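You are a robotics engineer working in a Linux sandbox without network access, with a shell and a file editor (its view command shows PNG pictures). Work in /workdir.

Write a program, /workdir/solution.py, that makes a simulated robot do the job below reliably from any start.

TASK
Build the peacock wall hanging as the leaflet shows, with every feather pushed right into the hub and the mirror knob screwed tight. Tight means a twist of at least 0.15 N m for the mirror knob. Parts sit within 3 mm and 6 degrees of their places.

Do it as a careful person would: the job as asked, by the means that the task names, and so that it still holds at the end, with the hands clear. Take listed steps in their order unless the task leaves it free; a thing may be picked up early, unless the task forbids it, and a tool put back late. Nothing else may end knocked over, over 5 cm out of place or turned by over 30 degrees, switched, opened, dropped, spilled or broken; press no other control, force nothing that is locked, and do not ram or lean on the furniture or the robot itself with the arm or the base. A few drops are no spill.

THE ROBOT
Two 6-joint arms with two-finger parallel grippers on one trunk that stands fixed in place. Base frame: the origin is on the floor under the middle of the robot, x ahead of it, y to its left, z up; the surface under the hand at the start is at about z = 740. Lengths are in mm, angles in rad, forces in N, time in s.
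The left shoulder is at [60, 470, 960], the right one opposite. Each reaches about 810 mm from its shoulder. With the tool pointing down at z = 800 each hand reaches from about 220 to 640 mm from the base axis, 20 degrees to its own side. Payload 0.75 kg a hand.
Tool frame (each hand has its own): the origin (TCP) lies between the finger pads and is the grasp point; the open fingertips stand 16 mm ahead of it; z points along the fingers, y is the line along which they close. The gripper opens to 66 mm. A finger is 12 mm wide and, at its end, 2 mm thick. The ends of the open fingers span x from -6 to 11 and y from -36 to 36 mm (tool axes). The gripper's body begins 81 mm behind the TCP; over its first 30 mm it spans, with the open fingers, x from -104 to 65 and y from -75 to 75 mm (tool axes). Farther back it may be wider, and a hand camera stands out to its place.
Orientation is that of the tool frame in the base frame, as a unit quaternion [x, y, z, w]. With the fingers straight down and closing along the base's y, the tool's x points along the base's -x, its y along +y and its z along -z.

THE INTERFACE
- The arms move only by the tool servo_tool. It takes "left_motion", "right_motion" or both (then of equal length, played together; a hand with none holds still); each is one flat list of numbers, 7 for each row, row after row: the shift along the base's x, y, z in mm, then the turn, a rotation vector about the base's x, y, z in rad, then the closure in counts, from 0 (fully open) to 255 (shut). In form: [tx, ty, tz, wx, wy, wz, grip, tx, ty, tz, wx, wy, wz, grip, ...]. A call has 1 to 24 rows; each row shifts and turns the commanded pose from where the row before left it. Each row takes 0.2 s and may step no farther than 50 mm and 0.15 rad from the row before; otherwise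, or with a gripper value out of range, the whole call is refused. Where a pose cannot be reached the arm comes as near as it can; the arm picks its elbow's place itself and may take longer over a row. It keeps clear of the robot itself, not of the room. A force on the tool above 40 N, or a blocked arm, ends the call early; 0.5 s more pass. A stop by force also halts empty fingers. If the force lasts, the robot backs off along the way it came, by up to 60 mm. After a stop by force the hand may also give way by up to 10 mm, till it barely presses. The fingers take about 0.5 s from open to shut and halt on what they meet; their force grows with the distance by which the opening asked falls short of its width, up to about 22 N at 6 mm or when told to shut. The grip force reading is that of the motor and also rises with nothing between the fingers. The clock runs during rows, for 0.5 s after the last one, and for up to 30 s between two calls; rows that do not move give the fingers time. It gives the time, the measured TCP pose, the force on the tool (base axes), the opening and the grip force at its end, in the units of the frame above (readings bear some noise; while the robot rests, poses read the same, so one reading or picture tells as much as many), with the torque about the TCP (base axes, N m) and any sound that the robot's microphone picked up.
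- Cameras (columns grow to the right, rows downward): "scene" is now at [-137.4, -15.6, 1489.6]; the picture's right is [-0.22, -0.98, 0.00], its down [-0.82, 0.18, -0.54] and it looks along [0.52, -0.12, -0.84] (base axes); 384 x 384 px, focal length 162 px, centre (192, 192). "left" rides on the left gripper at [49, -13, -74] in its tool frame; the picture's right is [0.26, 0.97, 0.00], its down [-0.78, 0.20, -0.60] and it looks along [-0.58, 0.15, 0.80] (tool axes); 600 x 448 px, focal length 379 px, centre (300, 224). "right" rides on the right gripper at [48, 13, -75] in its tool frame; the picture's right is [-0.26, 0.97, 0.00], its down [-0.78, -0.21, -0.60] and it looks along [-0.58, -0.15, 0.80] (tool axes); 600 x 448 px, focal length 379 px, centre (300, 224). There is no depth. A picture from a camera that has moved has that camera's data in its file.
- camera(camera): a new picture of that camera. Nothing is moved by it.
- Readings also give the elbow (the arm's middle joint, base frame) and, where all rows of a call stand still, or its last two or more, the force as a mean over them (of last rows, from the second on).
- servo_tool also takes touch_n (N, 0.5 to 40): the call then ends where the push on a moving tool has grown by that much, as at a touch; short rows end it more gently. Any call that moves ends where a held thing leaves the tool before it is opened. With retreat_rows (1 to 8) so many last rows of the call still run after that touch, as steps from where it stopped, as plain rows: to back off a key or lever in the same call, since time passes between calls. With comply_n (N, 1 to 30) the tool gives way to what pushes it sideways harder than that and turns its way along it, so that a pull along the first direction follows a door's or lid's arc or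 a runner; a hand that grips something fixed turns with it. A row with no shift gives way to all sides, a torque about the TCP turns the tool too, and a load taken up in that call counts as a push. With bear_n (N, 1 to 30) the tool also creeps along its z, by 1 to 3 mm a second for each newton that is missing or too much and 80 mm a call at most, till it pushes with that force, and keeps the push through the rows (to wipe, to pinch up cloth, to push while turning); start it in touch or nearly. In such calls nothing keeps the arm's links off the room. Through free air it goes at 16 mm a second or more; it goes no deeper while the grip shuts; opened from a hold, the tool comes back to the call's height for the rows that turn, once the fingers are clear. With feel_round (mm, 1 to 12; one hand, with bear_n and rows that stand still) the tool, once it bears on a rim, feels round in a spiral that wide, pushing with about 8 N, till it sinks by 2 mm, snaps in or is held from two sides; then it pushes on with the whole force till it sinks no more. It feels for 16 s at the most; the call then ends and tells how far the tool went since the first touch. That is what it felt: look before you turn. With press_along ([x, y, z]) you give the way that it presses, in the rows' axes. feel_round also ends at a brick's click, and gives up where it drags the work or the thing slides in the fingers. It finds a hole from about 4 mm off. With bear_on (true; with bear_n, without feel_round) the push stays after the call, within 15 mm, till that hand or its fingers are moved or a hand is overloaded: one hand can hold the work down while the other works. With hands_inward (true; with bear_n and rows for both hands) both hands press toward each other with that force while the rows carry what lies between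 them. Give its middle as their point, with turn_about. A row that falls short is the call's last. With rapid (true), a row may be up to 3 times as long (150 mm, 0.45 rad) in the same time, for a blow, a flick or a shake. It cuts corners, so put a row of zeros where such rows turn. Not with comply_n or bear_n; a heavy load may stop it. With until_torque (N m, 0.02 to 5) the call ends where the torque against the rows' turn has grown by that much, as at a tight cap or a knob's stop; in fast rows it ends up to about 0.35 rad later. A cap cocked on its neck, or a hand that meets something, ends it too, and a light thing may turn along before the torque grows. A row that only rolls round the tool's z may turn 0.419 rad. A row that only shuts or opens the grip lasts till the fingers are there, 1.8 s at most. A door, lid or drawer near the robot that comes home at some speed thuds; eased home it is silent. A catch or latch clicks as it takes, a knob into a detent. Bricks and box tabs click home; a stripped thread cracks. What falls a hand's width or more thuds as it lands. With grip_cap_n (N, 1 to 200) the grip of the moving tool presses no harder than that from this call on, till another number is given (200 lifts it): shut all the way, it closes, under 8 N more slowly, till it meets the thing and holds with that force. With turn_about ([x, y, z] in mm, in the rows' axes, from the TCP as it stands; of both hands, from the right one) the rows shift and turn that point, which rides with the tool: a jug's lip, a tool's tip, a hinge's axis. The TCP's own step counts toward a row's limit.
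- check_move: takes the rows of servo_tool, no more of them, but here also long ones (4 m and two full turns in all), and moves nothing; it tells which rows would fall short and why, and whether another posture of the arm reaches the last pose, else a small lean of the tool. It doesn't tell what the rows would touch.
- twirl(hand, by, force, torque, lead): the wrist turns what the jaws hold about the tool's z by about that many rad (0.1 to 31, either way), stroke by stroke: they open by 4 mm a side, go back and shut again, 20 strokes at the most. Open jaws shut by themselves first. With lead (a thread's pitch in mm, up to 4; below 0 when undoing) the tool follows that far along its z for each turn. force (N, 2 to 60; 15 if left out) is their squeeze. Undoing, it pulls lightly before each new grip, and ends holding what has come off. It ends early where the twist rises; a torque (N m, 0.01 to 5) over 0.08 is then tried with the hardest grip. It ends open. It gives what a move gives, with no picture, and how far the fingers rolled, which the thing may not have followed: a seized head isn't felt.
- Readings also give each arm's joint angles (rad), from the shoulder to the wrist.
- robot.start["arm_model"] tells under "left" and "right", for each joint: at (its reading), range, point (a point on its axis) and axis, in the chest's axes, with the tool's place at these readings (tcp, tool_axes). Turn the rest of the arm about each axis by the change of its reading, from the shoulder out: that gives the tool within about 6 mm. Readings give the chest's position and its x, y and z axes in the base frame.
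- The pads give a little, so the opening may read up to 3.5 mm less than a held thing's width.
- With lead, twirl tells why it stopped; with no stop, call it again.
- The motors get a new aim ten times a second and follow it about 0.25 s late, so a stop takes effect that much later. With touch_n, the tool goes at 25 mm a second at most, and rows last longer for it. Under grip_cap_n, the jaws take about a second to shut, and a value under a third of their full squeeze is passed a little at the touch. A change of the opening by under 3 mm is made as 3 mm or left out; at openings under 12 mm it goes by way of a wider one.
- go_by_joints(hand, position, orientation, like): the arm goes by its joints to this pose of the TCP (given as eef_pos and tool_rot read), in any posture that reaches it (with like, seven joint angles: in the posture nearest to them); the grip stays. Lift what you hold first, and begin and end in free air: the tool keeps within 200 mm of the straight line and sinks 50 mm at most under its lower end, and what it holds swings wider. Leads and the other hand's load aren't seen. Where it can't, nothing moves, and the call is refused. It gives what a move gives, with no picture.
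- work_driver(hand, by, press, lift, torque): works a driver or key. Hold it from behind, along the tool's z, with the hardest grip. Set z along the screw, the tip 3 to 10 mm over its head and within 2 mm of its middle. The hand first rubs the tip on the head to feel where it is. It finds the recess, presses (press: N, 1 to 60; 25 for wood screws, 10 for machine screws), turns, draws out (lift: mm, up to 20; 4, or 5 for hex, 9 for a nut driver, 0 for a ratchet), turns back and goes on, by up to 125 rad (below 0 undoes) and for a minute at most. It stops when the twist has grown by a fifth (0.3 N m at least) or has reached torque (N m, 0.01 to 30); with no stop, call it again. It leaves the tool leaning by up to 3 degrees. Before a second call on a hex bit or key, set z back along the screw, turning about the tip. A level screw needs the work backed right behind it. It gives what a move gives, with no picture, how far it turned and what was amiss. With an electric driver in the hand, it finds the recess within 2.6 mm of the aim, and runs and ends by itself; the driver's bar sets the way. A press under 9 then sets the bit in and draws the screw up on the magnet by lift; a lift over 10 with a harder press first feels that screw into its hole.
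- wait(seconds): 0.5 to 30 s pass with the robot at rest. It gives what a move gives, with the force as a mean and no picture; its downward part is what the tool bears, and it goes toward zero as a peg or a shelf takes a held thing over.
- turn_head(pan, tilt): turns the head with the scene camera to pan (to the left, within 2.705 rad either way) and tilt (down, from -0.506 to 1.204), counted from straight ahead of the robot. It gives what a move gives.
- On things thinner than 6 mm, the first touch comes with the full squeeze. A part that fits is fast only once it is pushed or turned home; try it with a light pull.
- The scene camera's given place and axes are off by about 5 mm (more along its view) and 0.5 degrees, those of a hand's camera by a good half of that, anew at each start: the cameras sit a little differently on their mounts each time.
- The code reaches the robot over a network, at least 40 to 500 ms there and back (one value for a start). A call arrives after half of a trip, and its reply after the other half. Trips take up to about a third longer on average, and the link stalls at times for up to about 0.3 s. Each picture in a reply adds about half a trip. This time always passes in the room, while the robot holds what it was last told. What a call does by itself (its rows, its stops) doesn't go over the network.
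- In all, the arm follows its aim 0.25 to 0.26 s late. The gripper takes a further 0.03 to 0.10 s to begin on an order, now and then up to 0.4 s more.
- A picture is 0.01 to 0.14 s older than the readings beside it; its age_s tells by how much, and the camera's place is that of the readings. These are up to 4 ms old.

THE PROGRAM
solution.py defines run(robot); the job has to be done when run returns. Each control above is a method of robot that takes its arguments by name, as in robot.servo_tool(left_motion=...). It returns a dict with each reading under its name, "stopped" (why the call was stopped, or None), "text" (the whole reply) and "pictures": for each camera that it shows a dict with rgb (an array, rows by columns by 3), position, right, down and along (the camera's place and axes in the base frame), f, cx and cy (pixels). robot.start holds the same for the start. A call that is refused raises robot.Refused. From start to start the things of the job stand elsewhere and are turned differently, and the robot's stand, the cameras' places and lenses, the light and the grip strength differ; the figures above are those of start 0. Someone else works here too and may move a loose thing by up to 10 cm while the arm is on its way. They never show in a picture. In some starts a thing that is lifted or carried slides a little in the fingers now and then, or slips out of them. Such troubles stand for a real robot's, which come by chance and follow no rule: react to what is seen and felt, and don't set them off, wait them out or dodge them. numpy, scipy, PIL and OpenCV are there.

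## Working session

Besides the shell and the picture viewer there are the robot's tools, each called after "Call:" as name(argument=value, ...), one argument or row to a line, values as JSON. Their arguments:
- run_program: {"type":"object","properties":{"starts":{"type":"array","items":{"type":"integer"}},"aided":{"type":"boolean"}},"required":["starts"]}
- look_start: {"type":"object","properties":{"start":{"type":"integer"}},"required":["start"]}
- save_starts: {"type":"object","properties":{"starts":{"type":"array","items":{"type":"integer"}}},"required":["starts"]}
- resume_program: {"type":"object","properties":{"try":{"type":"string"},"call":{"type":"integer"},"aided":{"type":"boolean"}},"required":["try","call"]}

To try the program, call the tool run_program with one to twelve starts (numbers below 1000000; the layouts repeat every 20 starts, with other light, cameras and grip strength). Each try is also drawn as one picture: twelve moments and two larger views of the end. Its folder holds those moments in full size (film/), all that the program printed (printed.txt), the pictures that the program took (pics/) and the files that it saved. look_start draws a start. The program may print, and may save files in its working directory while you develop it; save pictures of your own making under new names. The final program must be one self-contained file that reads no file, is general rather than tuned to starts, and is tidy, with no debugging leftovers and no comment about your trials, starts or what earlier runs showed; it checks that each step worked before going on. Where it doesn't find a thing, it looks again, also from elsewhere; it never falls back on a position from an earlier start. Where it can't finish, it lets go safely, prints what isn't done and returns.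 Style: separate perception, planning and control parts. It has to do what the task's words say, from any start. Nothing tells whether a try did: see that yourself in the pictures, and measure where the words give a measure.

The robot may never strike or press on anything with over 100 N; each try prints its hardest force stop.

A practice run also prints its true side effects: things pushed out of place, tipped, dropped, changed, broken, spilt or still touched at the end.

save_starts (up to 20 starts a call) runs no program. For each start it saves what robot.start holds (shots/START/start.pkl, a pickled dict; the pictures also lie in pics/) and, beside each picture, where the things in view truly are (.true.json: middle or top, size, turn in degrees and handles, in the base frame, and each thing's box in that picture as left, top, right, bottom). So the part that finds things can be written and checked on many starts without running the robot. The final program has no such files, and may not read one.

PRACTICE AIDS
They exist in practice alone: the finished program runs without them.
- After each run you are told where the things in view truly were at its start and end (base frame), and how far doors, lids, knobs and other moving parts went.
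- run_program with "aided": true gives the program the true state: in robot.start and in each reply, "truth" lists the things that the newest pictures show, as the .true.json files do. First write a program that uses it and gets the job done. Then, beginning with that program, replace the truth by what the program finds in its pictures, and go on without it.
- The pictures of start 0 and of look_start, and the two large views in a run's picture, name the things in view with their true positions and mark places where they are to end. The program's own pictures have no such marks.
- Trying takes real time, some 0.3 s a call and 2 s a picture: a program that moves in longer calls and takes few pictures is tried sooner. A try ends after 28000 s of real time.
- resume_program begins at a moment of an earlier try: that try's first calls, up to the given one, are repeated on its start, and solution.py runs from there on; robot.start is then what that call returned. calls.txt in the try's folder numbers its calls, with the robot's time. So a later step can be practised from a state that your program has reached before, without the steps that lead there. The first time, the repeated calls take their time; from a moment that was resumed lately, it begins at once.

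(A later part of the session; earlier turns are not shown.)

```bash
cd /workdir && wc -l src/*.py exp/*.py dev/*.py && cat src/10_geometry.py src/20_models.py
```

```text
  154 src/10_geometry.py
  249 src/20_models.py
  364 src/30_perception.py
  121 src/50_control.py
   18 exp/a.py
   23 exp/b.py
   24 exp/c.py
   40 exp/common.py
   38 exp/ctl0.py
   20 dev/an_a.py
   28 dev/an_a2.py
   14 dev/an_a3.py
   15 dev/an_b.py
   49 dev/ba_board.py
   49 dev/ba_fing.py
   83 dev/ba_parts.py
   30 dev/base.py
   38 dev/cols.py
   15 dev/e1.py
   28 dev/e2.py
   27 dev/e3.py
   22 dev/e4.py
   84 dev/edge0.py
   23 dev/kin.py
   36 dev/lib.py
   18 dev/mont.py
   18 dev/t1.py
   12 dev/t2.py
   23 dev/t_det.py
   12 dev/t_det2.py
   17 dev/t_fing.py
   10 dev/t_kin.py
   31 dev/util.py
 1733 total
"""Builds the peacock wall hanging: nine feathers, two wings, the body and the mirror knob.

Parts of this file: geometry, models of the things, perception, planning, control, the job.
Lengths are in mm, angles in rad, forces in N. A pose is a 4 x 4 matrix.
"""
from copy import copy
from functools import cache

import cv2
import numpy as np
from scipy import fft
from scipy.spatial.transform import Rotation

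# ======================================================================================
# Geometry
# ======================================================================================

UP = np.array([0.0, 0.0, 1.0])
DEG = np.pi / 180


def rot(vector):
    return cv2.Rodrigues(np.asarray(vector, float))[0]


def rot_y(angle):
    c, s = np.cos(angle), np.sin(angle)
    return np.array([[c, 0, s], [0, 1, 0], [-s, 0, c]])


def rot_z(angle):
    c, s = np.cos(angle), np.sin(angle)
    return np.array([[c, -s, 0], [s, c, 0], [0, 0, 1]])


def rotvec(matrix):
    return Rotation.from_matrix(matrix[:3, :3]).as_rotvec()


def pose(position=(0, 0, 0), rotation=np.eye(3)):
    result = np.eye(4)
    result[:3, :3] = rotation
    result[:3, 3] = position
    return result


def flat(x, y, z=0.0, yaw=0.0):
    return pose((x, y, z), rot_z(yaw))


def inverse(frame):
    return pose(-frame[:3, 3] @ frame[:3, :3], frame[:3, :3].T)


def apply(frame, points):
    return np.asarray(points, float) @ frame[:3, :3].T + frame[:3, 3]


def shifted(frame, by):
    return pose(frame[:3, 3] + by, frame[:3, :3])


def raised(frame, by):
    return shifted(frame, UP * by)


def step_between(a, b):
    """The shift and the turn, in the outer frame's axes, that take pose a to pose b."""
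    return np.r_[b[:3, 3] - a[:3, 3], rotvec(b[:3, :3] @ a[:3, :3].T)]


def stepped(frame, step):
    return pose(frame[:3, 3] + step[:3], rot(step[3:]) @ frame[:3, :3])


def yaw_of(frame):
    return np.arctan2(frame[1, 0] - frame[0, 1], frame[0, 0] + frame[1, 1])


def wrap(angle):
    return (angle + np.pi) % (2 * np.pi) - np.pi


def heading(angle):
    return np.array([np.cos(angle), np.sin(angle), 0.0])


def norm(vector):
    return float(np.linalg.norm(vector))


def nearest_rotation(matrix):
    u, _, vt = np.linalg.svd(matrix)
    return u @ vt


def derivative(function, at):
    value = function(at)
    return np.stack([(function(at + 1e-5 * unit) - value) / 1e-5 for unit in np.eye(len(at))], 1)


def joints_of(seven):
    """The six real joints out of the seven that the readings list."""
    return np.asarray(seven, float)[[0, 1, 3, 4, 5, 6]]


class Linkage:
    """Kinematics of one arm: waist, shoulder, elbow and a spherical wrist."""

    def __init__(self, start, side):
        model = start["arm_model"][side]
        points, at = joints_of(model["point"]), joints_of(model["at"])
        self.sense = np.sign(model["axis"][0][2])
        self.limits = joints_of(model["range"])
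        self.shoulder = np.asarray(start["chest position"]) + points[1]
        self.upper = (points[2] - points[1]) @ rot_z(self.sense * at[0]) @ rot_y(at[1]) * [1, 0, 1]
        self.forearm = norm(points[4] - points[2])
        self.hand = norm(model["tcp"] - points[4])

    def chain(self, q):
        """The tool's pose, and the places and axes of the joints."""
        waist = rot_z(self.sense * q[0])
        elbow = self.shoulder + waist @ rot_y(q[1]) @ self.upper
        forearm = waist @ rot_y(q[1] + q[2])
        wrist = elbow + forearm[:, 2] * self.forearm
        rolled = forearm @ rot_z(self.sense * q[3])
        tool = rolled @ rot_y(q[4]) @ rot_z(self.sense * q[5])
        places = np.array([self.shoulder, self.shoulder, elbow, wrist, wrist, wrist])
        axes = np.array([UP * self.sense, waist[:, 1], waist[:, 1], forearm[:, 2] * self.sense,
                         rolled[:, 1], tool[:, 2] * self.sense])
        return pose(wrist + tool[:, 2] * self.hand, tool), places, axes

    def forward(self, q):
        return self.chain(q)[0]

    def jacobian(self, q):
        tool, places, axes = self.chain(q)
        return np.vstack([np.cross(axes, tool[:3, 3] - places).T, axes.T])

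    def solve(self, tool):
        """The elbow-up joint angles for a tool pose, or None if it is too far."""
        x, y, z = tool[:3, 3] - tool[:3, 2] * self.hand - self.shoulder
        a, b, crank = norm(self.upper), self.forearm, np.arctan2(self.upper[0], self.upper[2])
        cosine = (x * x + y * y + z * z - a * a - b * b) / (2 * a * b)
        if abs(cosine) > 1:
            return None
        bend, bearing = np.arccos(cosine), np.arctan2(y, x)
        lift = np.arctan2(np.hypot(x, y), z) - np.arctan2(b * np.sin(bend), a + b * cosine)
        m = (rot_z(bearing) @ rot_y(lift + bend)).T @ tool[:3, :3]
        return np.array([self.sense * bearing, lift - crank, bend + crank,
                         self.sense * np.arctan2(m[1, 2], m[0, 2]), np.arccos(np.clip(m[2, 2], -1, 1)),
                         self.sense * np.arctan2(m[2, 1], -m[2, 0])])


# ======================================================================================
# Models of the things
# ======================================================================================

COLOURS = dict(
    cream=(225, 212, 178), gold=(192, 152, 60), green=(52, 122, 68), teal=(46, 130, 131),
    purple=(110, 65, 130), pink=(208, 80, 115), yellow=(230, 184, 44), dot=(120, 100, 65),
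    dark=(45, 20, 12), grey=(170, 170, 170), orange=(218, 102, 44), blue=(52, 72, 156),
    white=(230, 230, 225), black=(45, 45, 45), mirror=(125, 118, 112), wood=(185, 145, 105))

TABLE_Z = 740.0
TRAY_FLOOR = 5.0
BOARD_THICKNESS = 8.0
PART_THICKNESS = 10.0
HUB_RADIUS = 51.7
HUB_HEIGHT = 14.6
SLOT_END = 32.0
KNOB_RADIUS = 13.5
KNOB_HEIGHT = 14.0
STUD = np.array([0.0, -12.0])
STUD_TOP = 45.0
DOWEL = np.array([0.0, 22.0])
DOWEL_TOP = 33.0
WING_PEGS = np.array([[22.0, -6.0], [26.0, -26.0]])
PEG_TOP = 23.6

LONG_FEATHER = dict(
    half=[(0, 2.9), (3.1, 3.5), (61.2, 3.5), (70.3, 8.1), (82.2, 13.1), (87.1, 14.6), (91.3, 15.2),
          (95.1, 14.2), (100, 10.8), (104.5, 5.8), (106, 2.2)],
    colour="green", quill=75,
    eye=[("yellow", 90.1, 12.9, 10.8), ("orange", 89.7, 9.2, 7.7), ("blue", 88.6, 6.0, 4.9)])
SHORT_FEATHER = dict(
    half=[(0, 2.6), (2.8, 3.4), (29, 3.4), (37.6, 7.4), (45.1, 10.5), (49.2, 11.7), (52.7, 12),
          (55.7, 11), (59.1, 8.3), (62.6, 4.3), (64, 1.4)],
    colour="teal", quill=39,
    eye=[("yellow", 51.1, 10.5, 8.7), ("pink", 50.7, 7.5, 6.3), ("blue", 49.6, 4.7, 3.8)])
FEATHER_MARK = 20.55
WING_OUTLINE = [
    (5.5, -5.4), (5.6, -12.7), (7, -19.1), (10, -25.9), (13.8, -30.8), (18.4, -33.8), (24.4, -35.9),
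    (33.3, -38.1), (39.1, -39.8), (48.1, -43.5), (53.4, -45), (56.4, -44.6), (57.5, -41.9),
    (56.5, -35.8), (54.2, -27.5), (49.7, -15.7), (45.2, -6.7), (39.5, 1.5), (33.7, 6.6), (28, 9.4),
    (21.2, 11), (15.5, 10.4), (10.8, 7.2), (7, 1.9)]
WING_STROKES = [
    [(30.3, -1.1), (36.9, -7.7), (43.1, -13.9)], [(32.5, -10.2), (40.4, -16.6), (45.7, -21.9)],
    [(34.4, -19.2), (43.3, -24.8), (48, -29.8)], [(36.5, -28.3), (46.3, -33.2), (50.8, -38)]]
BODY_OUTLINE = [
    (-0.2, -42), (4.3, -40.7), (10.1, -36.1), (15.6, -29.3), (18.4, -22.6), (20.1, -14.1), (19.5, -5.3),
    (17, 3.3), (13.7, 10.8), (9.4, 18.2), (9.2, 28.1), (7.9, 35.6), (4.8, 46.9), (5.3, 49.9),
    (9.3, 54.5), (21.5, 56.8), (22.2, 58.8), (10.6, 63), (7.6, 68.2), (2, 71), (-4.2, 70.3),
    (-9.3, 66.1), (-11, 60.6), (-10, 55.5), (-10.9, 45.3), (-9.2, 38), (-6.8, 28.8), (-6.8, 21.5),
    (-12.5, 12.8), (-16.5, 4.4), (-19.4, -5), (-20, -13.6), (-18.6, -21.8), (-15.1, -29.9),
    (-10, -36.3), (-4.7, -40.5)]
BODY_DOTS = [(2.3, -37.7), (6.3, -34.9), (9.7, -31.4), (12.5, -27.4), (14.5, -22.9), (15.8, -18.2),
             (16.4, -13.4), (16.3, -8.5), (15.4, -3.6), (14, 1), (12.2, 5.6), (10.1, 10)]


def ellipse(centre, a, b=None, start=0, end=360, count=24):
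    angles = np.linspace(start, end, count, endpoint=end - start < 360) * DEG
    return np.c_[a * np.cos(angles), (b or a) * np.sin(angles)] + centre


def slot_angle(slot):
    return (10 + 20 * slot) * DEG


class Prism:
    """An upright solid, kept as a map of the distance from its outline."""
    CELL = 0.5
    BORDER = 24

    def __init__(self, outline, bottom, top):
        self.outline, self.bottom, self.top = np.asarray(outline, float), bottom, top
        self.corner = self.outline.min(0) - self.BORDER
        size = np.ceil((np.ptp(self.outline, axis=0) + 2 * self.BORDER) / self.CELL).astype(int)
        inside = np.zeros(size[::-1], np.uint8)
        corners = np.round(((self.outline - self.corner) / self.CELL - 0.5) * 16).astype(np.int32)
        cv2.fillPoly(inside, [corners], 1, shift=4)
        self.map = self.CELL * (cv2.distanceTransform(1 - inside, cv2.DIST_L2, 5)
                                - cv2.distanceTransform(inside, cv2.DIST_L2, 5))

    def distance(self, points):
        """How far points lie outside of the outline, seen from above; below 0 inside."""
        cells = np.clip((points[..., :2] - self.corner) / self.CELL, 0, np.array(self.map.shape[::-1]) - 1)
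        cells = cells.astype(int)
        return self.map[cells[..., 1], cells[..., 0]]


class Shape:
    """What a thing looks like: samples of its edges, coloured patches and solids."""
    EDGE = np.dtype([("point", float, 3), ("tangent", float, 3), ("contrast", float, 3),
                     ("width", float), ("wall", float)])

    def __init__(self, name):
        self.name = name
        self.edges = np.zeros(0, self.EDGE)
        self.patches = []
        self.solids = []
        self.outline, self.middle = None, np.zeros(3)

    def add_edges(self, points, tangents, left, right, width=0.0, wall=0.0):
        """Steps from the colour left to right, or with a width, lines of right on left."""
        edges = np.zeros(len(points), self.EDGE)
        edges["point"], edges["width"], edges["wall"] = points, width, wall
        edges["tangent"] = tangents / np.linalg.norm(tangents, axis=-1, keepdims=True)
        edges["contrast"] = np.log(np.add(COLOURS[right], 12.0) / np.add(COLOURS[left], 12.0))
        self.edges = np.r_[self.edges, edges]

    def add_path(self, corners, z, left, right, closed=False, step=2.5, **style):
        corners = np.c_[corners, np.full(len(corners), z)]
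        for a, b in list(zip(corners, np.roll(corners, -1, 0)))[:None if closed else -1]:
            count = max(1, round(norm(b - a) / step))
            self.add_edges(a + np.outer((np.arange(count) + 0.5) / count, b - a), b - a, left, right, **style)

    def add_oval(self, centre, a, b, z, inner, outer, count=16, **style):
        ring = ellipse((0, 0), a, b, count=count)
        tangents = np.c_[-ring[:, 1] * a / b, ring[:, 0] * b / a, np.zeros(count)]
        self.add_edges(np.c_[ring + centre, np.full(count, z)], tangents, inner, outer, **style)
        self.add_patch(ellipse(centre, a, b), z, inner)

    def add_dots(self, centres, z, ground, colour, width):
        for tangent in np.eye(3)[:2]:
            self.add_edges(np.c_[centres, np.full(len(centres), z)], tangent, ground, colour, width=width)

    def add_patch(self, outline, z, colour):
        self.patches.append((colour, np.c_[outline, np.full(len(outline), z)]))

    def add_solid(self, outline, bottom, top):
        if not self.solids:
            self.outline = np.array(outline, float)
            self.middle = np.r_[(self.outline.min(0) + self.outline.max(0)) / 2, top]
        self.solids.append((Prism(outline, bottom, top), np.eye(4)))

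    def add_slab(self, outline, colour):
        self.add_path(outline, PART_THICKNESS, colour, "grey", closed=True, wall=PART_THICKNESS)
        self.add_patch(outline, PART_THICKNESS, colour)
        self.add_solid(outline, 0, PART_THICKNESS)

    def joined(self, other, at):
        """This shape with another one fixed to it."""
        result = copy(self)
        edges = other.edges.copy()
        edges["point"], edges["tangent"] = apply(at, edges["point"]), edges["tangent"] @ at[:3, :3].T
        result.edges = np.r_[self.edges, edges]
        result.patches = self.patches + [(colour, apply(at, outline)) for colour, outline in other.patches]
        result.solids = self.solids + [(prism, at @ frame) for prism, frame in other.solids]
        return result


def feather_shape(name, half, colour, quill, eye):
    """Its origin lies under the stem's tip, and x runs to the head."""
    shape, z, half = Shape(name), PART_THICKNESS, np.array(half, float)
    shape.add_slab(np.r_[half * [1, -1], half[::-1]], colour)
    shape.add_path([(FEATHER_MARK, -3), (FEATHER_MARK, 3)], z, colour, "white", step=2, width=1.2)
    shape.add_path([(23, 0), (quill, 0)], z, colour, "yellow", width=1.0)
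    for inner, x, a, b in eye:
        shape.add_oval((x, 0), a, b, z, inner, colour, count=20)
        colour = inner
    return shape


def wing_shape(name, side):
    """Its frame is that of the board when it sits in its place."""
    shape, z, mirror = Shape(name), PART_THICKNESS, np.array([side, 1])
    shape.add_slab((WING_OUTLINE * mirror)[::side], "orange")
    for stroke in WING_STROKES:
        shape.add_path(stroke * mirror, z, "orange", "yellow", width=1.3)
        shape.add_patch(np.r_[np.add(stroke, 0.4), np.add(stroke, -0.4)[::-1]] * mirror, z, "yellow")
    for peg in WING_PEGS:
        shape.add_oval(peg * mirror, 3.2, 3.2, z, "dark", "orange", count=12)
    return shape


def body_shape():
    """Its frame is that of the board when it sits in its place."""
    shape, z = Shape("body"), PART_THICKNESS
    shape.add_slab(BODY_OUTLINE, "blue")
    for pin in (STUD, DOWEL):
        shape.add_oval(pin, 3.1, 3.1, z, "dark", "blue", count=12)
    shape.add_oval((2.1, 62.1), 3.5, 3.5, z, "white", "blue", count=10)
    shape.add_path([(-7.5, 38.2), (6.9, 40.1)], z, "blue", "yellow", width=2.0)
    shape.add_path([(11.5, 54.6), (11.5, 63.1)], z, "blue", "yellow")
    shape.add_patch([(11.5, 55), (22, 57), (22, 59), (11.5, 62.6)], z, "yellow")
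    shape.add_dots(np.r_[BODY_DOTS, np.multiply(BODY_DOTS, [-1, 1])], z, "blue", "teal", 1.8)
    return shape


def knob_shape():
    shape = Shape("knob")
    shape.add_solid(ellipse((0, 0), KNOB_RADIUS), 0, KNOB_HEIGHT)
    shape.add_oval((0, 0), 12.9, 12.9, KNOB_HEIGHT, "gold", "grey", count=36, wall=KNOB_HEIGHT)
    shape.add_oval((0, 0), 9.5, 9.5, KNOB_HEIGHT, "mirror", "gold", count=48)
    return shape


def board_shape():
    """Its origin is the hub's centre on the board's face, and y runs up the middle of the fan."""
    shape = Shape("board")
    edge = np.r_[ellipse((0, 0), 148, end=180, count=61), [(-148, -50), (-140, -58), (140, -58), (148, -50)]]
    shape.add_solid(edge, -BOARD_THICKNESS, 0)
    shape.add_patch(edge, 0, "cream")
    border = np.r_[[(144.15, -48)], ellipse((0, 0), 144.2, end=180, count=91), [(-144.15, -48)]]
    for line in (border, [(-135, -54.33), (135, -54.33)]):
        shape.add_path(line, 0, "cream", "purple", step=5, width=2.5)
    for side in (1, -1):
        shape.add_patch(ellipse((111.8 * side, -25.9), 16), 0, "pink")
        shape.add_oval((111.8 * side, -25.9), 4.85, 4.85, 0, "yellow", "cream", count=10)
    hub = np.r_[ellipse((0, 0), HUB_RADIUS, end=180, count=46), [(-35.8, -39.8), (35.8, -39.8)]]
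    shape.add_solid(hub, 0, HUB_HEIGHT)
    shape.add_patch(hub, HUB_HEIGHT, "gold")
    shape.add_path(hub[:46], HUB_HEIGHT, "gold", "cream", step=3.5, wall=np.nan)
    shape.add_path(np.roll(hub, -45, 0)[:4], HUB_HEIGHT, "gold", "cream", step=3.5, wall=np.nan)
    for slot in range(9):
        axes, colour = rot_z(slot_angle(slot))[:2, :2].T, "teal" if slot % 2 else "green"
        for line in ([(37.5, -3.43), (50, -3.43)], [(50, 3.43), (37.5, 3.43)], [(36.05, 2.4), (36.05, -2.4)]):
            shape.add_path(line @ axes, HUB_HEIGHT, colour, "gold", step=2)
        shape.add_patch([(36, -3.4), (51.5, -3.4), (51.5, 3.4), (36, 3.4)] @ axes, HUB_HEIGHT, colour)
        shape.add_dots([(57, 0), (63, 0), (69, 0), (75, 0)] @ axes, 0, "cream", "dot", 1.5)
    pins = [(STUD, STUD_TOP), (DOWEL, DOWEL_TOP)]
    for centre, top in pins + [(peg * [side, 1], PEG_TOP) for peg in WING_PEGS for side in (1, -1)]:
        shape.add_solid(ellipse(centre, 3), HUB_HEIGHT, top)
    return shape


def fingertip_shape(opening):
    """The outlines of both fingers' ends as a hand camera sees them, in the tool frame."""
    shape = Shape("fingers")
    lines = [((12.25, 10.1, -4), (8.1, 2.1, 15.75), np.linspace(0, 0.9, 10)),
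             ((8.1, 0, 15.75), (-1.55, -0.15, 15.5), np.linspace(0.15, 0.85, 8)),
             ((-1.55, -0.15, 15.5), (-8.5, 1.76, -4), np.linspace(0.1, 1.2, 10))]
    for side in (1, -1):
        for a, b, shares in lines:
            a, b = (np.add(end, (0, opening / 2 + 0.08, 0)) * (1, side, 1) for end in (a, b))
            shape.add_edges(a + np.outer(shares, b - a), (b - a) * side, "black", "grey")
    return shape


def finger_corners(opening, side, length=80.0):
    """The corners of one finger's hull up to so far behind its tip, in the tool frame."""
    tip = np.array([(8.1, 0, 15.75), (8.1, 2.1, 15.75), (-1.6, 2.1, 15.5), (-1.6, 0, 15.5)])
    taper = np.array([(0.21, 0, -1), (0.21, 0.41, -1), (-0.36, 0.41, -1), (-0.36, 0.09, -1)])
    return (np.r_[tip, tip + taper * length] + (0, opening / 2, 0)) * (1, side, 1)


FINGERTIP = np.array([3.3, 0.0, 15.7])
SHAPES = {shape.name: shape for shape in (
    board_shape(), feather_shape("short feather", **SHORT_FEATHER), feather_shape("long feather", **LONG_FEATHER),
    wing_shape("right wing", 1), wing_shape("left wing", -1), body_shape(), knob_shape())}
```

```bash
cd /workdir && cat src/30_perception.py
```

```text
# ======================================================================================
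# Perception
# ======================================================================================

COLOUR_WEIGHTS = np.eye(3) - 0.85 / 3


class Picture:
    """One camera picture. Points are given in the camera's frame."""

    def __init__(self, data):
        self.rgb = np.asarray(data["rgb"], np.float32)
        self.f, self.centre = data["f"], np.array([data["cx"], data["cy"]])
        axes = nearest_rotation(np.array([data["right"], data["down"], data["along"]]).T)
        self.read_pose = pose(data["position"], axes)
        self.blocked = np.zeros(self.rgb.shape[:2], np.uint8)
        self.solids = []

    def project(self, points):
        return self.centre + self.f * points[..., :2] / np.maximum(points[..., 2:], 1.0)

    def block(self, corners):
        """Marks what lies behind a convex thing near the camera."""
        hull = cv2.convexHull(np.round(self.project(corners)).astype(np.int32))
        cv2.fillConvexPoly(self.blocked, hull, 1)
        cv2.polylines(self.blocked, [hull], True, 1, 13)

    def shows(self, points, solids=()):
        """Which points are in the picture and hidden by nothing that is known."""
        pixels, size = self.project(points), np.array(self.blocked.shape[::-1])
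        seen = (points[:, 2] > 15) & np.all((pixels > 4) & (pixels < size - 4), 1)
        seen[seen] = self.blocked[tuple(pixels[seen].astype(int).T[::-1])] == 0
        for prism, frame in [*self.solids, *solids]:
            back = inverse(frame)
            eye, rays = back[:3, 3], points[seen] @ back[:3, :3].T
            levels = np.linspace(prism.bottom, prism.top, 2 + int((prism.top - prism.bottom) / 5))
            shares = (levels[:, None] - eye[2]) / np.where(np.abs(rays[:, 2]) < 1e-6, 1e-6, rays[:, 2])
            before = (1 - shares) * np.linalg.norm(rays, axis=1)
            near = prism.distance(eye + shares[..., None] * rays) < np.minimum(0.1 * before - 0.4, 1.2)
            seen[seen] = ~np.any(near & (shares > 0) & (before > 1), 0)
        return seen

    def seek_edges(self, pixels, normals, contrast, width, reach):
        """Looks along normals for steps or lines of given colours: their offsets and strengths."""
        half, rows = 12, np.arange(len(pixels))
        offsets = np.arange(-int(2 * reach) - half, int(2 * reach) + half + 1) * 0.5
        profile = 0
        for aside in (-0.8, 0, 0.8):
            at = pixels[:, None] - 0.5 + offsets[:, None] * normals[:, None] + aside * normals[:, None, ::-1] * (-1, 1)
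            at = at.astype(np.float32)
            profile = profile + cv2.remap(self.rgb, at[..., 0], at[..., 1], cv2.INTER_LINEAR,
                                          borderMode=cv2.BORDER_REPLICATE) / 3
        taps = np.arange(-half, half + 1) * 0.5
        sigma = np.clip(width / 2, 1.1, 2.2)[:, None]
        bell = np.exp(-0.5 * (taps / sigma) ** 2)
        kernel = np.where(width[:, None] > 0, 1 - (taps / sigma) ** 2, taps) * bell
        kernel -= bell * kernel.sum(1, keepdims=True) / bell.sum(1, keepdims=True)
        kernel /= np.maximum(kernel, 0).sum(1, keepdims=True)
        windows = np.lib.stride_tricks.sliding_window_view
        plain, ratio = (np.einsum("ntck,nk->ntc", windows(values, len(taps), 1), kernel)
                        for values in (profile, np.log(profile + 12)))
        weights = contrast @ COLOUR_WEIGHTS
        power = (weights * contrast).sum(1, keepdims=True)
        strength = np.einsum("ntc,nc->nt", ratio, weights / power)
        likeness = strength * np.sqrt(power / (((ratio @ COLOUR_WEIGHTS) * ratio).sum(2) + 1e-9))
        offsets = offsets[half:-half]
        merit = np.minimum(strength, 1) * np.clip(likeness, 0, 1) ** 2 * np.exp(-0.6 * (offsets / reach) ** 2)
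        merit[:, [0, -1]] = 0
        merit[:, 1:-1] *= (strength[:, 1:-1] >= strength[:, :-2]) & (strength[:, 1:-1] > strength[:, 2:])
        peak = merit.argmax(1)
        merit = merit[rows, peak]
        level = windows(profile, 9, 1)[rows, peak + half - 4].mean(-1) + 12
        slope = np.einsum("ntc,nc->nt", plain, weights / level)
        for _ in range(4):
            peak = np.clip(peak, 1, len(offsets) - 2)
            a, b, c = slope[rows, peak - 1], slope[rows, peak], slope[rows, peak + 1]
            fine = offsets[peak] + 0.5 * np.clip(0.5 * (a - c) / np.minimum(a - 2 * b + c, -1e-9), -1, 1)
            peak = peak + (c > b) - ((a > b) & (c <= b))
        return fine, merit


def visible_edges(picture, shape, frame):
    """The shape's edge samples that should show; of a wall that faces the camera, its foot."""
    edges = shape.edges.copy()
    outward = np.cross(edges["tangent"], UP)
    facing = ((inverse(frame)[:3, 3] - edges["point"]) * outward).sum(1) > 0
    edges["point"][facing, 2] -= edges["wall"][facing]
    edges = edges[np.isfinite(edges["point"][:, 2])]
    return edges[picture.shows(apply(frame, edges["point"]), [(prism, frame @ at) for prism, at in shape.solids])]


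class Fit:
    """Moves a shape from a guessed pose in the camera until its edges lie on the picture's.

    doubt tells how far the guess may be off: shifts along and turns about the shape's axes.
    """
    PIXEL_NOISE = 1.5

    def __init__(self, picture, shape, guess, doubt, reaches=(12, 8, 5, 3, 2.5)):
        self.shape, self.guess, self.prior = shape, guess, np.diag(np.array(doubt, float) ** -2)
        self.twist, self.information = np.zeros(6), np.zeros((6, 6))
        self.expected = self.matched = 0
        for reach in reaches:
            self.refine(picture, reach)
        self.frame = self.twisted(self.twist)
        self.share = self.matched / max(self.expected, 1)

    def twisted(self, twist):
        turn, middle = rot(twist[3:]), self.shape.middle
        return self.guess @ pose(twist[:3] + middle - turn @ middle, turn)

    def twist_to(self, frame):
        change = inverse(self.guess) @ frame
        return np.r_[apply(change, self.shape.middle) - self.shape.middle, rotvec(change)]

    def refine(self, picture, reach):
        frame = self.twisted(self.twist)
        edges = visible_edges(picture, self.shape, frame)
        self.expected, self.matched = len(edges), 0
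        if len(edges) < 8:
            return
        points = edges["point"]
        pixels, ahead, aside = (picture.project(apply(frame, points + 0.1 * way))
                                for way in (0, edges["tangent"], np.cross(edges["tangent"], UP)))
        normals = (ahead - pixels)[:, ::-1] * (-1, 1)
        normals /= np.linalg.norm(normals, axis=1, keepdims=True) + 1e-12
        width = np.abs(((aside - pixels) * normals).sum(1)) * 10 * edges["width"]
        offsets, merit = picture.seek_edges(pixels, normals, edges["contrast"], width, reach)
        found = merit > 0.2
        points, normals, targets = points[found], normals[found], (pixels + offsets[:, None] * normals)[found]

        def misses(twist):
            return ((picture.project(apply(self.twisted(twist), points)) - targets) * normals).sum(1)

        miss, slopes = misses(self.twist), derivative(misses, self.twist)
        for scale in reach * np.array([0.5, 0.35, 0.25, 0.2, 0.17, 0.17]):
            weighted = slopes.T / (1 + (miss / scale) ** 2) / self.PIXEL_NOISE ** 2
            self.information = weighted @ slopes
            self.twist -= np.linalg.solve(self.information + self.prior, weighted @ miss + self.prior @ self.twist)
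            miss = misses(self.twist)
        self.matched = int((np.abs(miss) < 1.0).sum())


def tint(rgb):
    """Two channels of colour that do not depend on brightness."""
    logs = np.log(np.asarray(rgb, np.float32) + 12)
    return np.moveaxis(logs @ np.float32([[0.71, 0.41], [-0.71, 0.41], [0, -0.82]]), -1, 0)


@cache
def template(shape, cell):
    """The shape from above, round its middle, and how much each cell counts."""
    radius = int((np.linalg.norm(shape.outline - shape.middle[:2], axis=1).max() + 8) / cell)
    size = 2 * radius + 1
    rgb = np.full((4 * size, 4 * size, 3), COLOURS["wood" if shape.name == "board" else "grey"], np.uint8)
    inside = np.zeros(rgb.shape[:2], np.uint8)
    for colour, outline in shape.patches:
        corners = np.round(((outline - shape.middle)[:, :2] * 4 / cell + 2 * size - 0.5) * 16).astype(np.int32)
        cv2.fillPoly(rgb, [corners], COLOURS[colour], shift=4)
        cv2.fillPoly(inside, [corners], 1, shift=4)
    weight = np.float32(cv2.distanceTransform(1 - inside, cv2.DIST_L2, 5) < 28 / cell)
    rgb, weight = (cv2.resize(image, (size, size), interpolation=cv2.INTER_AREA)
                   for image in (cv2.GaussianBlur(rgb, (0, 0), 5 / cell), weight))
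    return np.dstack([weight, *(weight * tint(rgb)), weight * (tint(rgb) ** 2).sum(0)])


class TopView:
    """A square piece of a picture, redrawn as if seen from above at one height."""

    def __init__(self, picture, camera, centre, half_size, cell):
        self.cell, self.corner = cell, np.array(centre[:2]) - half_size
        ticks = np.arange(int(2 * half_size / cell)) * cell
        grid = np.stack(np.meshgrid(ticks + self.corner[0], ticks + self.corner[1]), -1)
        points = apply(inverse(camera), np.c_[grid.reshape(-1, 2), np.full(len(ticks) ** 2, centre[2])])
        valid = np.float32(picture.shows(points).reshape(grid.shape[:2]))
        at = np.float32(picture.project(points) - 0.5).reshape(grid.shape)
        blur = 0.4 * cell * picture.f / abs(camera[2, 3] - centre[2])
        colours = tint(cv2.remap(cv2.GaussianBlur(picture.rgb, (0, 0), blur), at[..., 0], at[..., 1], cv2.INTER_LINEAR))
        self.layers = np.array([valid, *(valid * colours), valid * (colours ** 2).sum(0)])

    def search(self, shape, count, step=8 * DEG):
        """The best places of a shape as (score, x, y, yaw) of its middle; the score is at most 1."""
        stack = template(shape, self.cell)
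        size, radius = len(self.layers[0]), len(stack) // 2
        padded = (fft.next_fast_len(size + radius, True),) * 2
        seen = fft.rfft2(self.layers, padded)
        yaws = np.arange(0, 2 * np.pi if shape.name != "knob" else step, step)
        scores = []
        for yaw in yaws:
            turn = cv2.getRotationMatrix2D((radius, radius), 180 - yaw / DEG, 1)
            wanted = fft.rfft2(np.moveaxis(cv2.warpAffine(stack, turn, stack.shape[:2]), -1, 0), padded)
            products = [*(seen[:3] * wanted[0]), *(seen[0] * wanted[1:3]), seen[3] * wanted[0] + seen[0] * wanted[3],
                        seen[1] * wanted[1] + seen[2] * wanted[2]]
            sums = fft.irfft2(np.array(products), padded)[:, radius:radius + size, radius:radius + size]
            area = np.maximum(sums[0], 1)
            a, b, square, product = sums[1:3] / area, sums[3:5] / area, sums[5] / area, sums[6] / area
            spread = square - (a * a + b * b).sum(0) + 0.3 * ((a - b) ** 2).sum(0) + 0.005
            scores.append(2 * (product - (a * b).sum(0)) / spread * (area / stack[..., 0].sum()) ** 0.4)
        best, turn, places = np.max(scores, 0), np.argmax(scores, 0), []
        for _ in range(count):
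            row, column = np.unravel_index(best.argmax(), best.shape)
            x, y = self.corner + np.array([column, row]) * self.cell
            places.append((float(best[row, column]), x, y, yaws[turn[row, column]]))
            cv2.circle(best, (int(column), int(row)), int(18 / self.cell), -1, -1)
        return places


class Belief:
    """Named groups of uncertain numbers with one common covariance."""

    def __init__(self):
        self.mean, self.cover, self.slots = np.zeros(0), np.zeros((0, 0)), {}

    def __getitem__(self, key):
        return self.mean[self.slots[key]]

    def reset(self, key, mean, doubt):
        if key not in self.slots:
            self.slots[key] = np.arange(len(mean)) + len(self.mean)
            self.mean, self.cover = np.pad(self.mean, (0, len(mean))), np.pad(self.cover, (0, len(mean)))
        slots = self.slots[key]
        self.mean[slots], self.cover[slots], self.cover[:, slots] = mean, 0, 0
        self.loosen(key, doubt)

    def loosen(self, key, doubt):
        self.cover[self.slots[key], self.slots[key]] += np.square(doubt)

    def update(self, keys, predict, fit, gate=np.inf):
        """Takes in a fit, whose pose predict tells from these groups, unless it surprises too much."""
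        slots = np.concatenate([self.slots[key] for key in keys])
        cover = self.cover[np.ix_(slots, slots)]
        prior, change = np.linalg.inv(cover), np.zeros(len(slots))

        def miss(by):
            return fit.twist_to(predict(self.mean[slots] + by)) - fit.twist

        for _ in range(4):
            slopes = derivative(miss, change)
            after = np.linalg.inv(prior + slopes.T @ fit.information @ slopes)
            change -= after @ (prior @ change + slopes.T @ (fit.information @ miss(change) - fit.prior @ fit.twist))
        if change @ prior @ change > gate:
            return False
        gain = self.cover[:, slots] @ prior
        self.mean = self.mean + gain @ change
        self.cover -= gain @ (cover - after) @ gain.T
        return True


class Thing:
    """Something that lies flat; the belief holds its x, y, z and yaw."""

    def __init__(self, belief, shape):
        self.belief, self.shape = belief, shape

    def put(self, place, doubt=(30, 30, 4, 0.3)):
        self.belief.reset(self, [*place[:3, 3], yaw_of(place)], doubt)
        return self

    def stirred(self, shift=3.0, turn=0.04):
        self.belief.loosen(self, (shift, shift, 0.05, turn))

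    @property
    def place(self):
        return flat(*self.belief[self])

    @property
    def middle(self):
        return apply(self.place, self.shape.middle)


class Vision:
    """Finds things with the hand cameras, and on the way learns how far the joints' readings are off."""
    JOINT_DOUBT = np.array([0.018, 0.012, 0.015, 0.05, 0.045, 0.045])
    JITTER = (0.2, 0.2, 0.2, 0.0012, 0.0012, 0.0012)

    def __init__(self, robot, arms):
        self.robot, self.arms, self.belief = robot, arms, Belief()
        self.mounts, self.last_joints = {}, {arm: arm.joints for arm in arms}
        for arm in arms:
            self.belief.reset(arm, np.zeros(6), self.JOINT_DOUBT)

    def shoot(self, arm):
        picture = Picture(self.robot.camera(camera=arm.side)["pictures"][arm.side])
        picture.arm, picture.joints = arm, arm.joints
        if arm not in self.mounts:
            self.mounts[arm] = self.measure_mount(picture)
        tool = inverse(self.mounts[arm])
        for side in (1, -1):
            picture.block(apply(tool, finger_corners(arm.opening, side)))
        self.belief.loosen(arm, 0.001 * np.sqrt(np.abs(arm.joints - self.last_joints[arm]).max()) * np.ones(6))
        self.belief.reset("jitter", np.zeros(6), self.JITTER)
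        self.last_joints[arm] = arm.joints
        return picture

    @staticmethod
    def measure_mount(picture):
        """Where the camera sits on its hand, from how it sees the open fingers."""
        given = inverse(picture.read_pose) @ picture.arm.linkage.forward(picture.joints)
        fit = Fit(picture, fingertip_shape(picture.arm.opening), given, (9, 9, 9, 0.008, 0.008, 0.008),
                  reaches=(36, 28, 20, 12, 8, 5, 3, 2.5))
        return inverse(fit.frame if fit.share > 0.6 else given)

    def camera(self, picture, errors=None):
        errors = np.r_[self.belief[picture.arm], self.belief["jitter"]] if errors is None else errors
        tool = stepped(picture.arm.linkage.forward(picture.joints + errors[:6]), errors[6:12])
        return tool @ self.mounts[picture.arm]

    def fit_lying(self, picture, shape, place, spread):
        """Fits a shape that lies flat within about spread of a place."""
        slots, slopes = self.belief.slots[picture.arm], picture.arm.linkage.jacobian(picture.joints)[3:5]
        tilt = np.sqrt(np.trace(slopes @ self.belief.cover[np.ix_(slots, slots)] @ slopes.T)) + 0.005
        guess = inverse(self.camera(picture)) @ place
        reach = np.clip(spread * picture.f / max(apply(guess, shape.middle)[2], 50), 5, 24)
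        return Fit(picture, shape, guess, (spread, spread, 5, tilt, tilt, 0.1), np.geomspace(reach, 2.5, 5))

    def find(self, picture, shape, centre, half_size, count=4):
        """Fits of a shape in a square round a point at the height of its top, the best one first."""
        camera, large = self.camera(picture), shape.name == "board"
        view = TopView(picture, camera, np.add(centre, UP * 10 * large), half_size, 3.0 if large else 2.0)
        fits = []
        for score, x, y, yaw in view.search(shape, count, (5 if large else 8) * DEG):
            if score > 0.25:
                fit = self.fit_lying(picture, shape, flat(x, y, centre[2], yaw) @ pose(-shape.middle), 9 if large else 5)
                fit.score, fit.place = score, camera @ fit.frame
                fits.append(fit)
        return sorted(fits, key=lambda fit: -fit.share * fit.matched)

    def learn(self, picture, thing, fit):
        """Takes in where a thing was seen; if that is far from where it lay, it has been moved."""
        def predict(values):
            return inverse(self.camera(picture, values[:12])) @ flat(*values[12:])

        keys = (picture.arm, "jitter", thing)
        if not self.belief.update(keys, predict, fit, gate=22):
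            seen = self.camera(picture) @ fit.frame
            thing.put(flat(*seen[:2, 3], thing.place[2, 3], yaw_of(seen)))
            self.belief.update(keys, predict, fit)
        for arm in self.arms:
            arm.offsets = self.belief[arm]

    def follow(self, picture, thing, roam=110):
        """Finds a thing where it is believed to be, or else up to roam from there."""
        fit = self.fit_lying(picture, thing.shape, thing.place, 4)
        if not convincing(fit, 0.7):
            fits = [fit, *self.find(picture, thing.shape, thing.middle, roam + 60)]
            fit = max(fits, key=lambda fit: fit.share * fit.matched)
        if convincing(fit):
            self.learn(picture, thing, fit)
        return fit if convincing(fit) else None

    def in_hand(self, picture, shape, grasp):
        """The pose of a held part in the tool frame, near the one given; the part then hides what is behind it."""
        mount = self.mounts[picture.arm]
        fits = [Fit(picture, shape, inverse(mount) @ shifted(grasp, (x, 0, 0)), (3, 3, 3, 0.06, 0.06, 0.08),
                    reaches=(20, 14, 9, 5, 3, 2.5)) for x in (0, -5, 5)]
        fit = max(fits, key=lambda fit: fit.matched)
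        picture.solids = [(prism, fit.frame @ at) for prism, at in shape.solids]
        return mount @ fit.frame, fit


def convincing(fit, share=0.55):
    return fit.share > share and fit.matched >= 25
```

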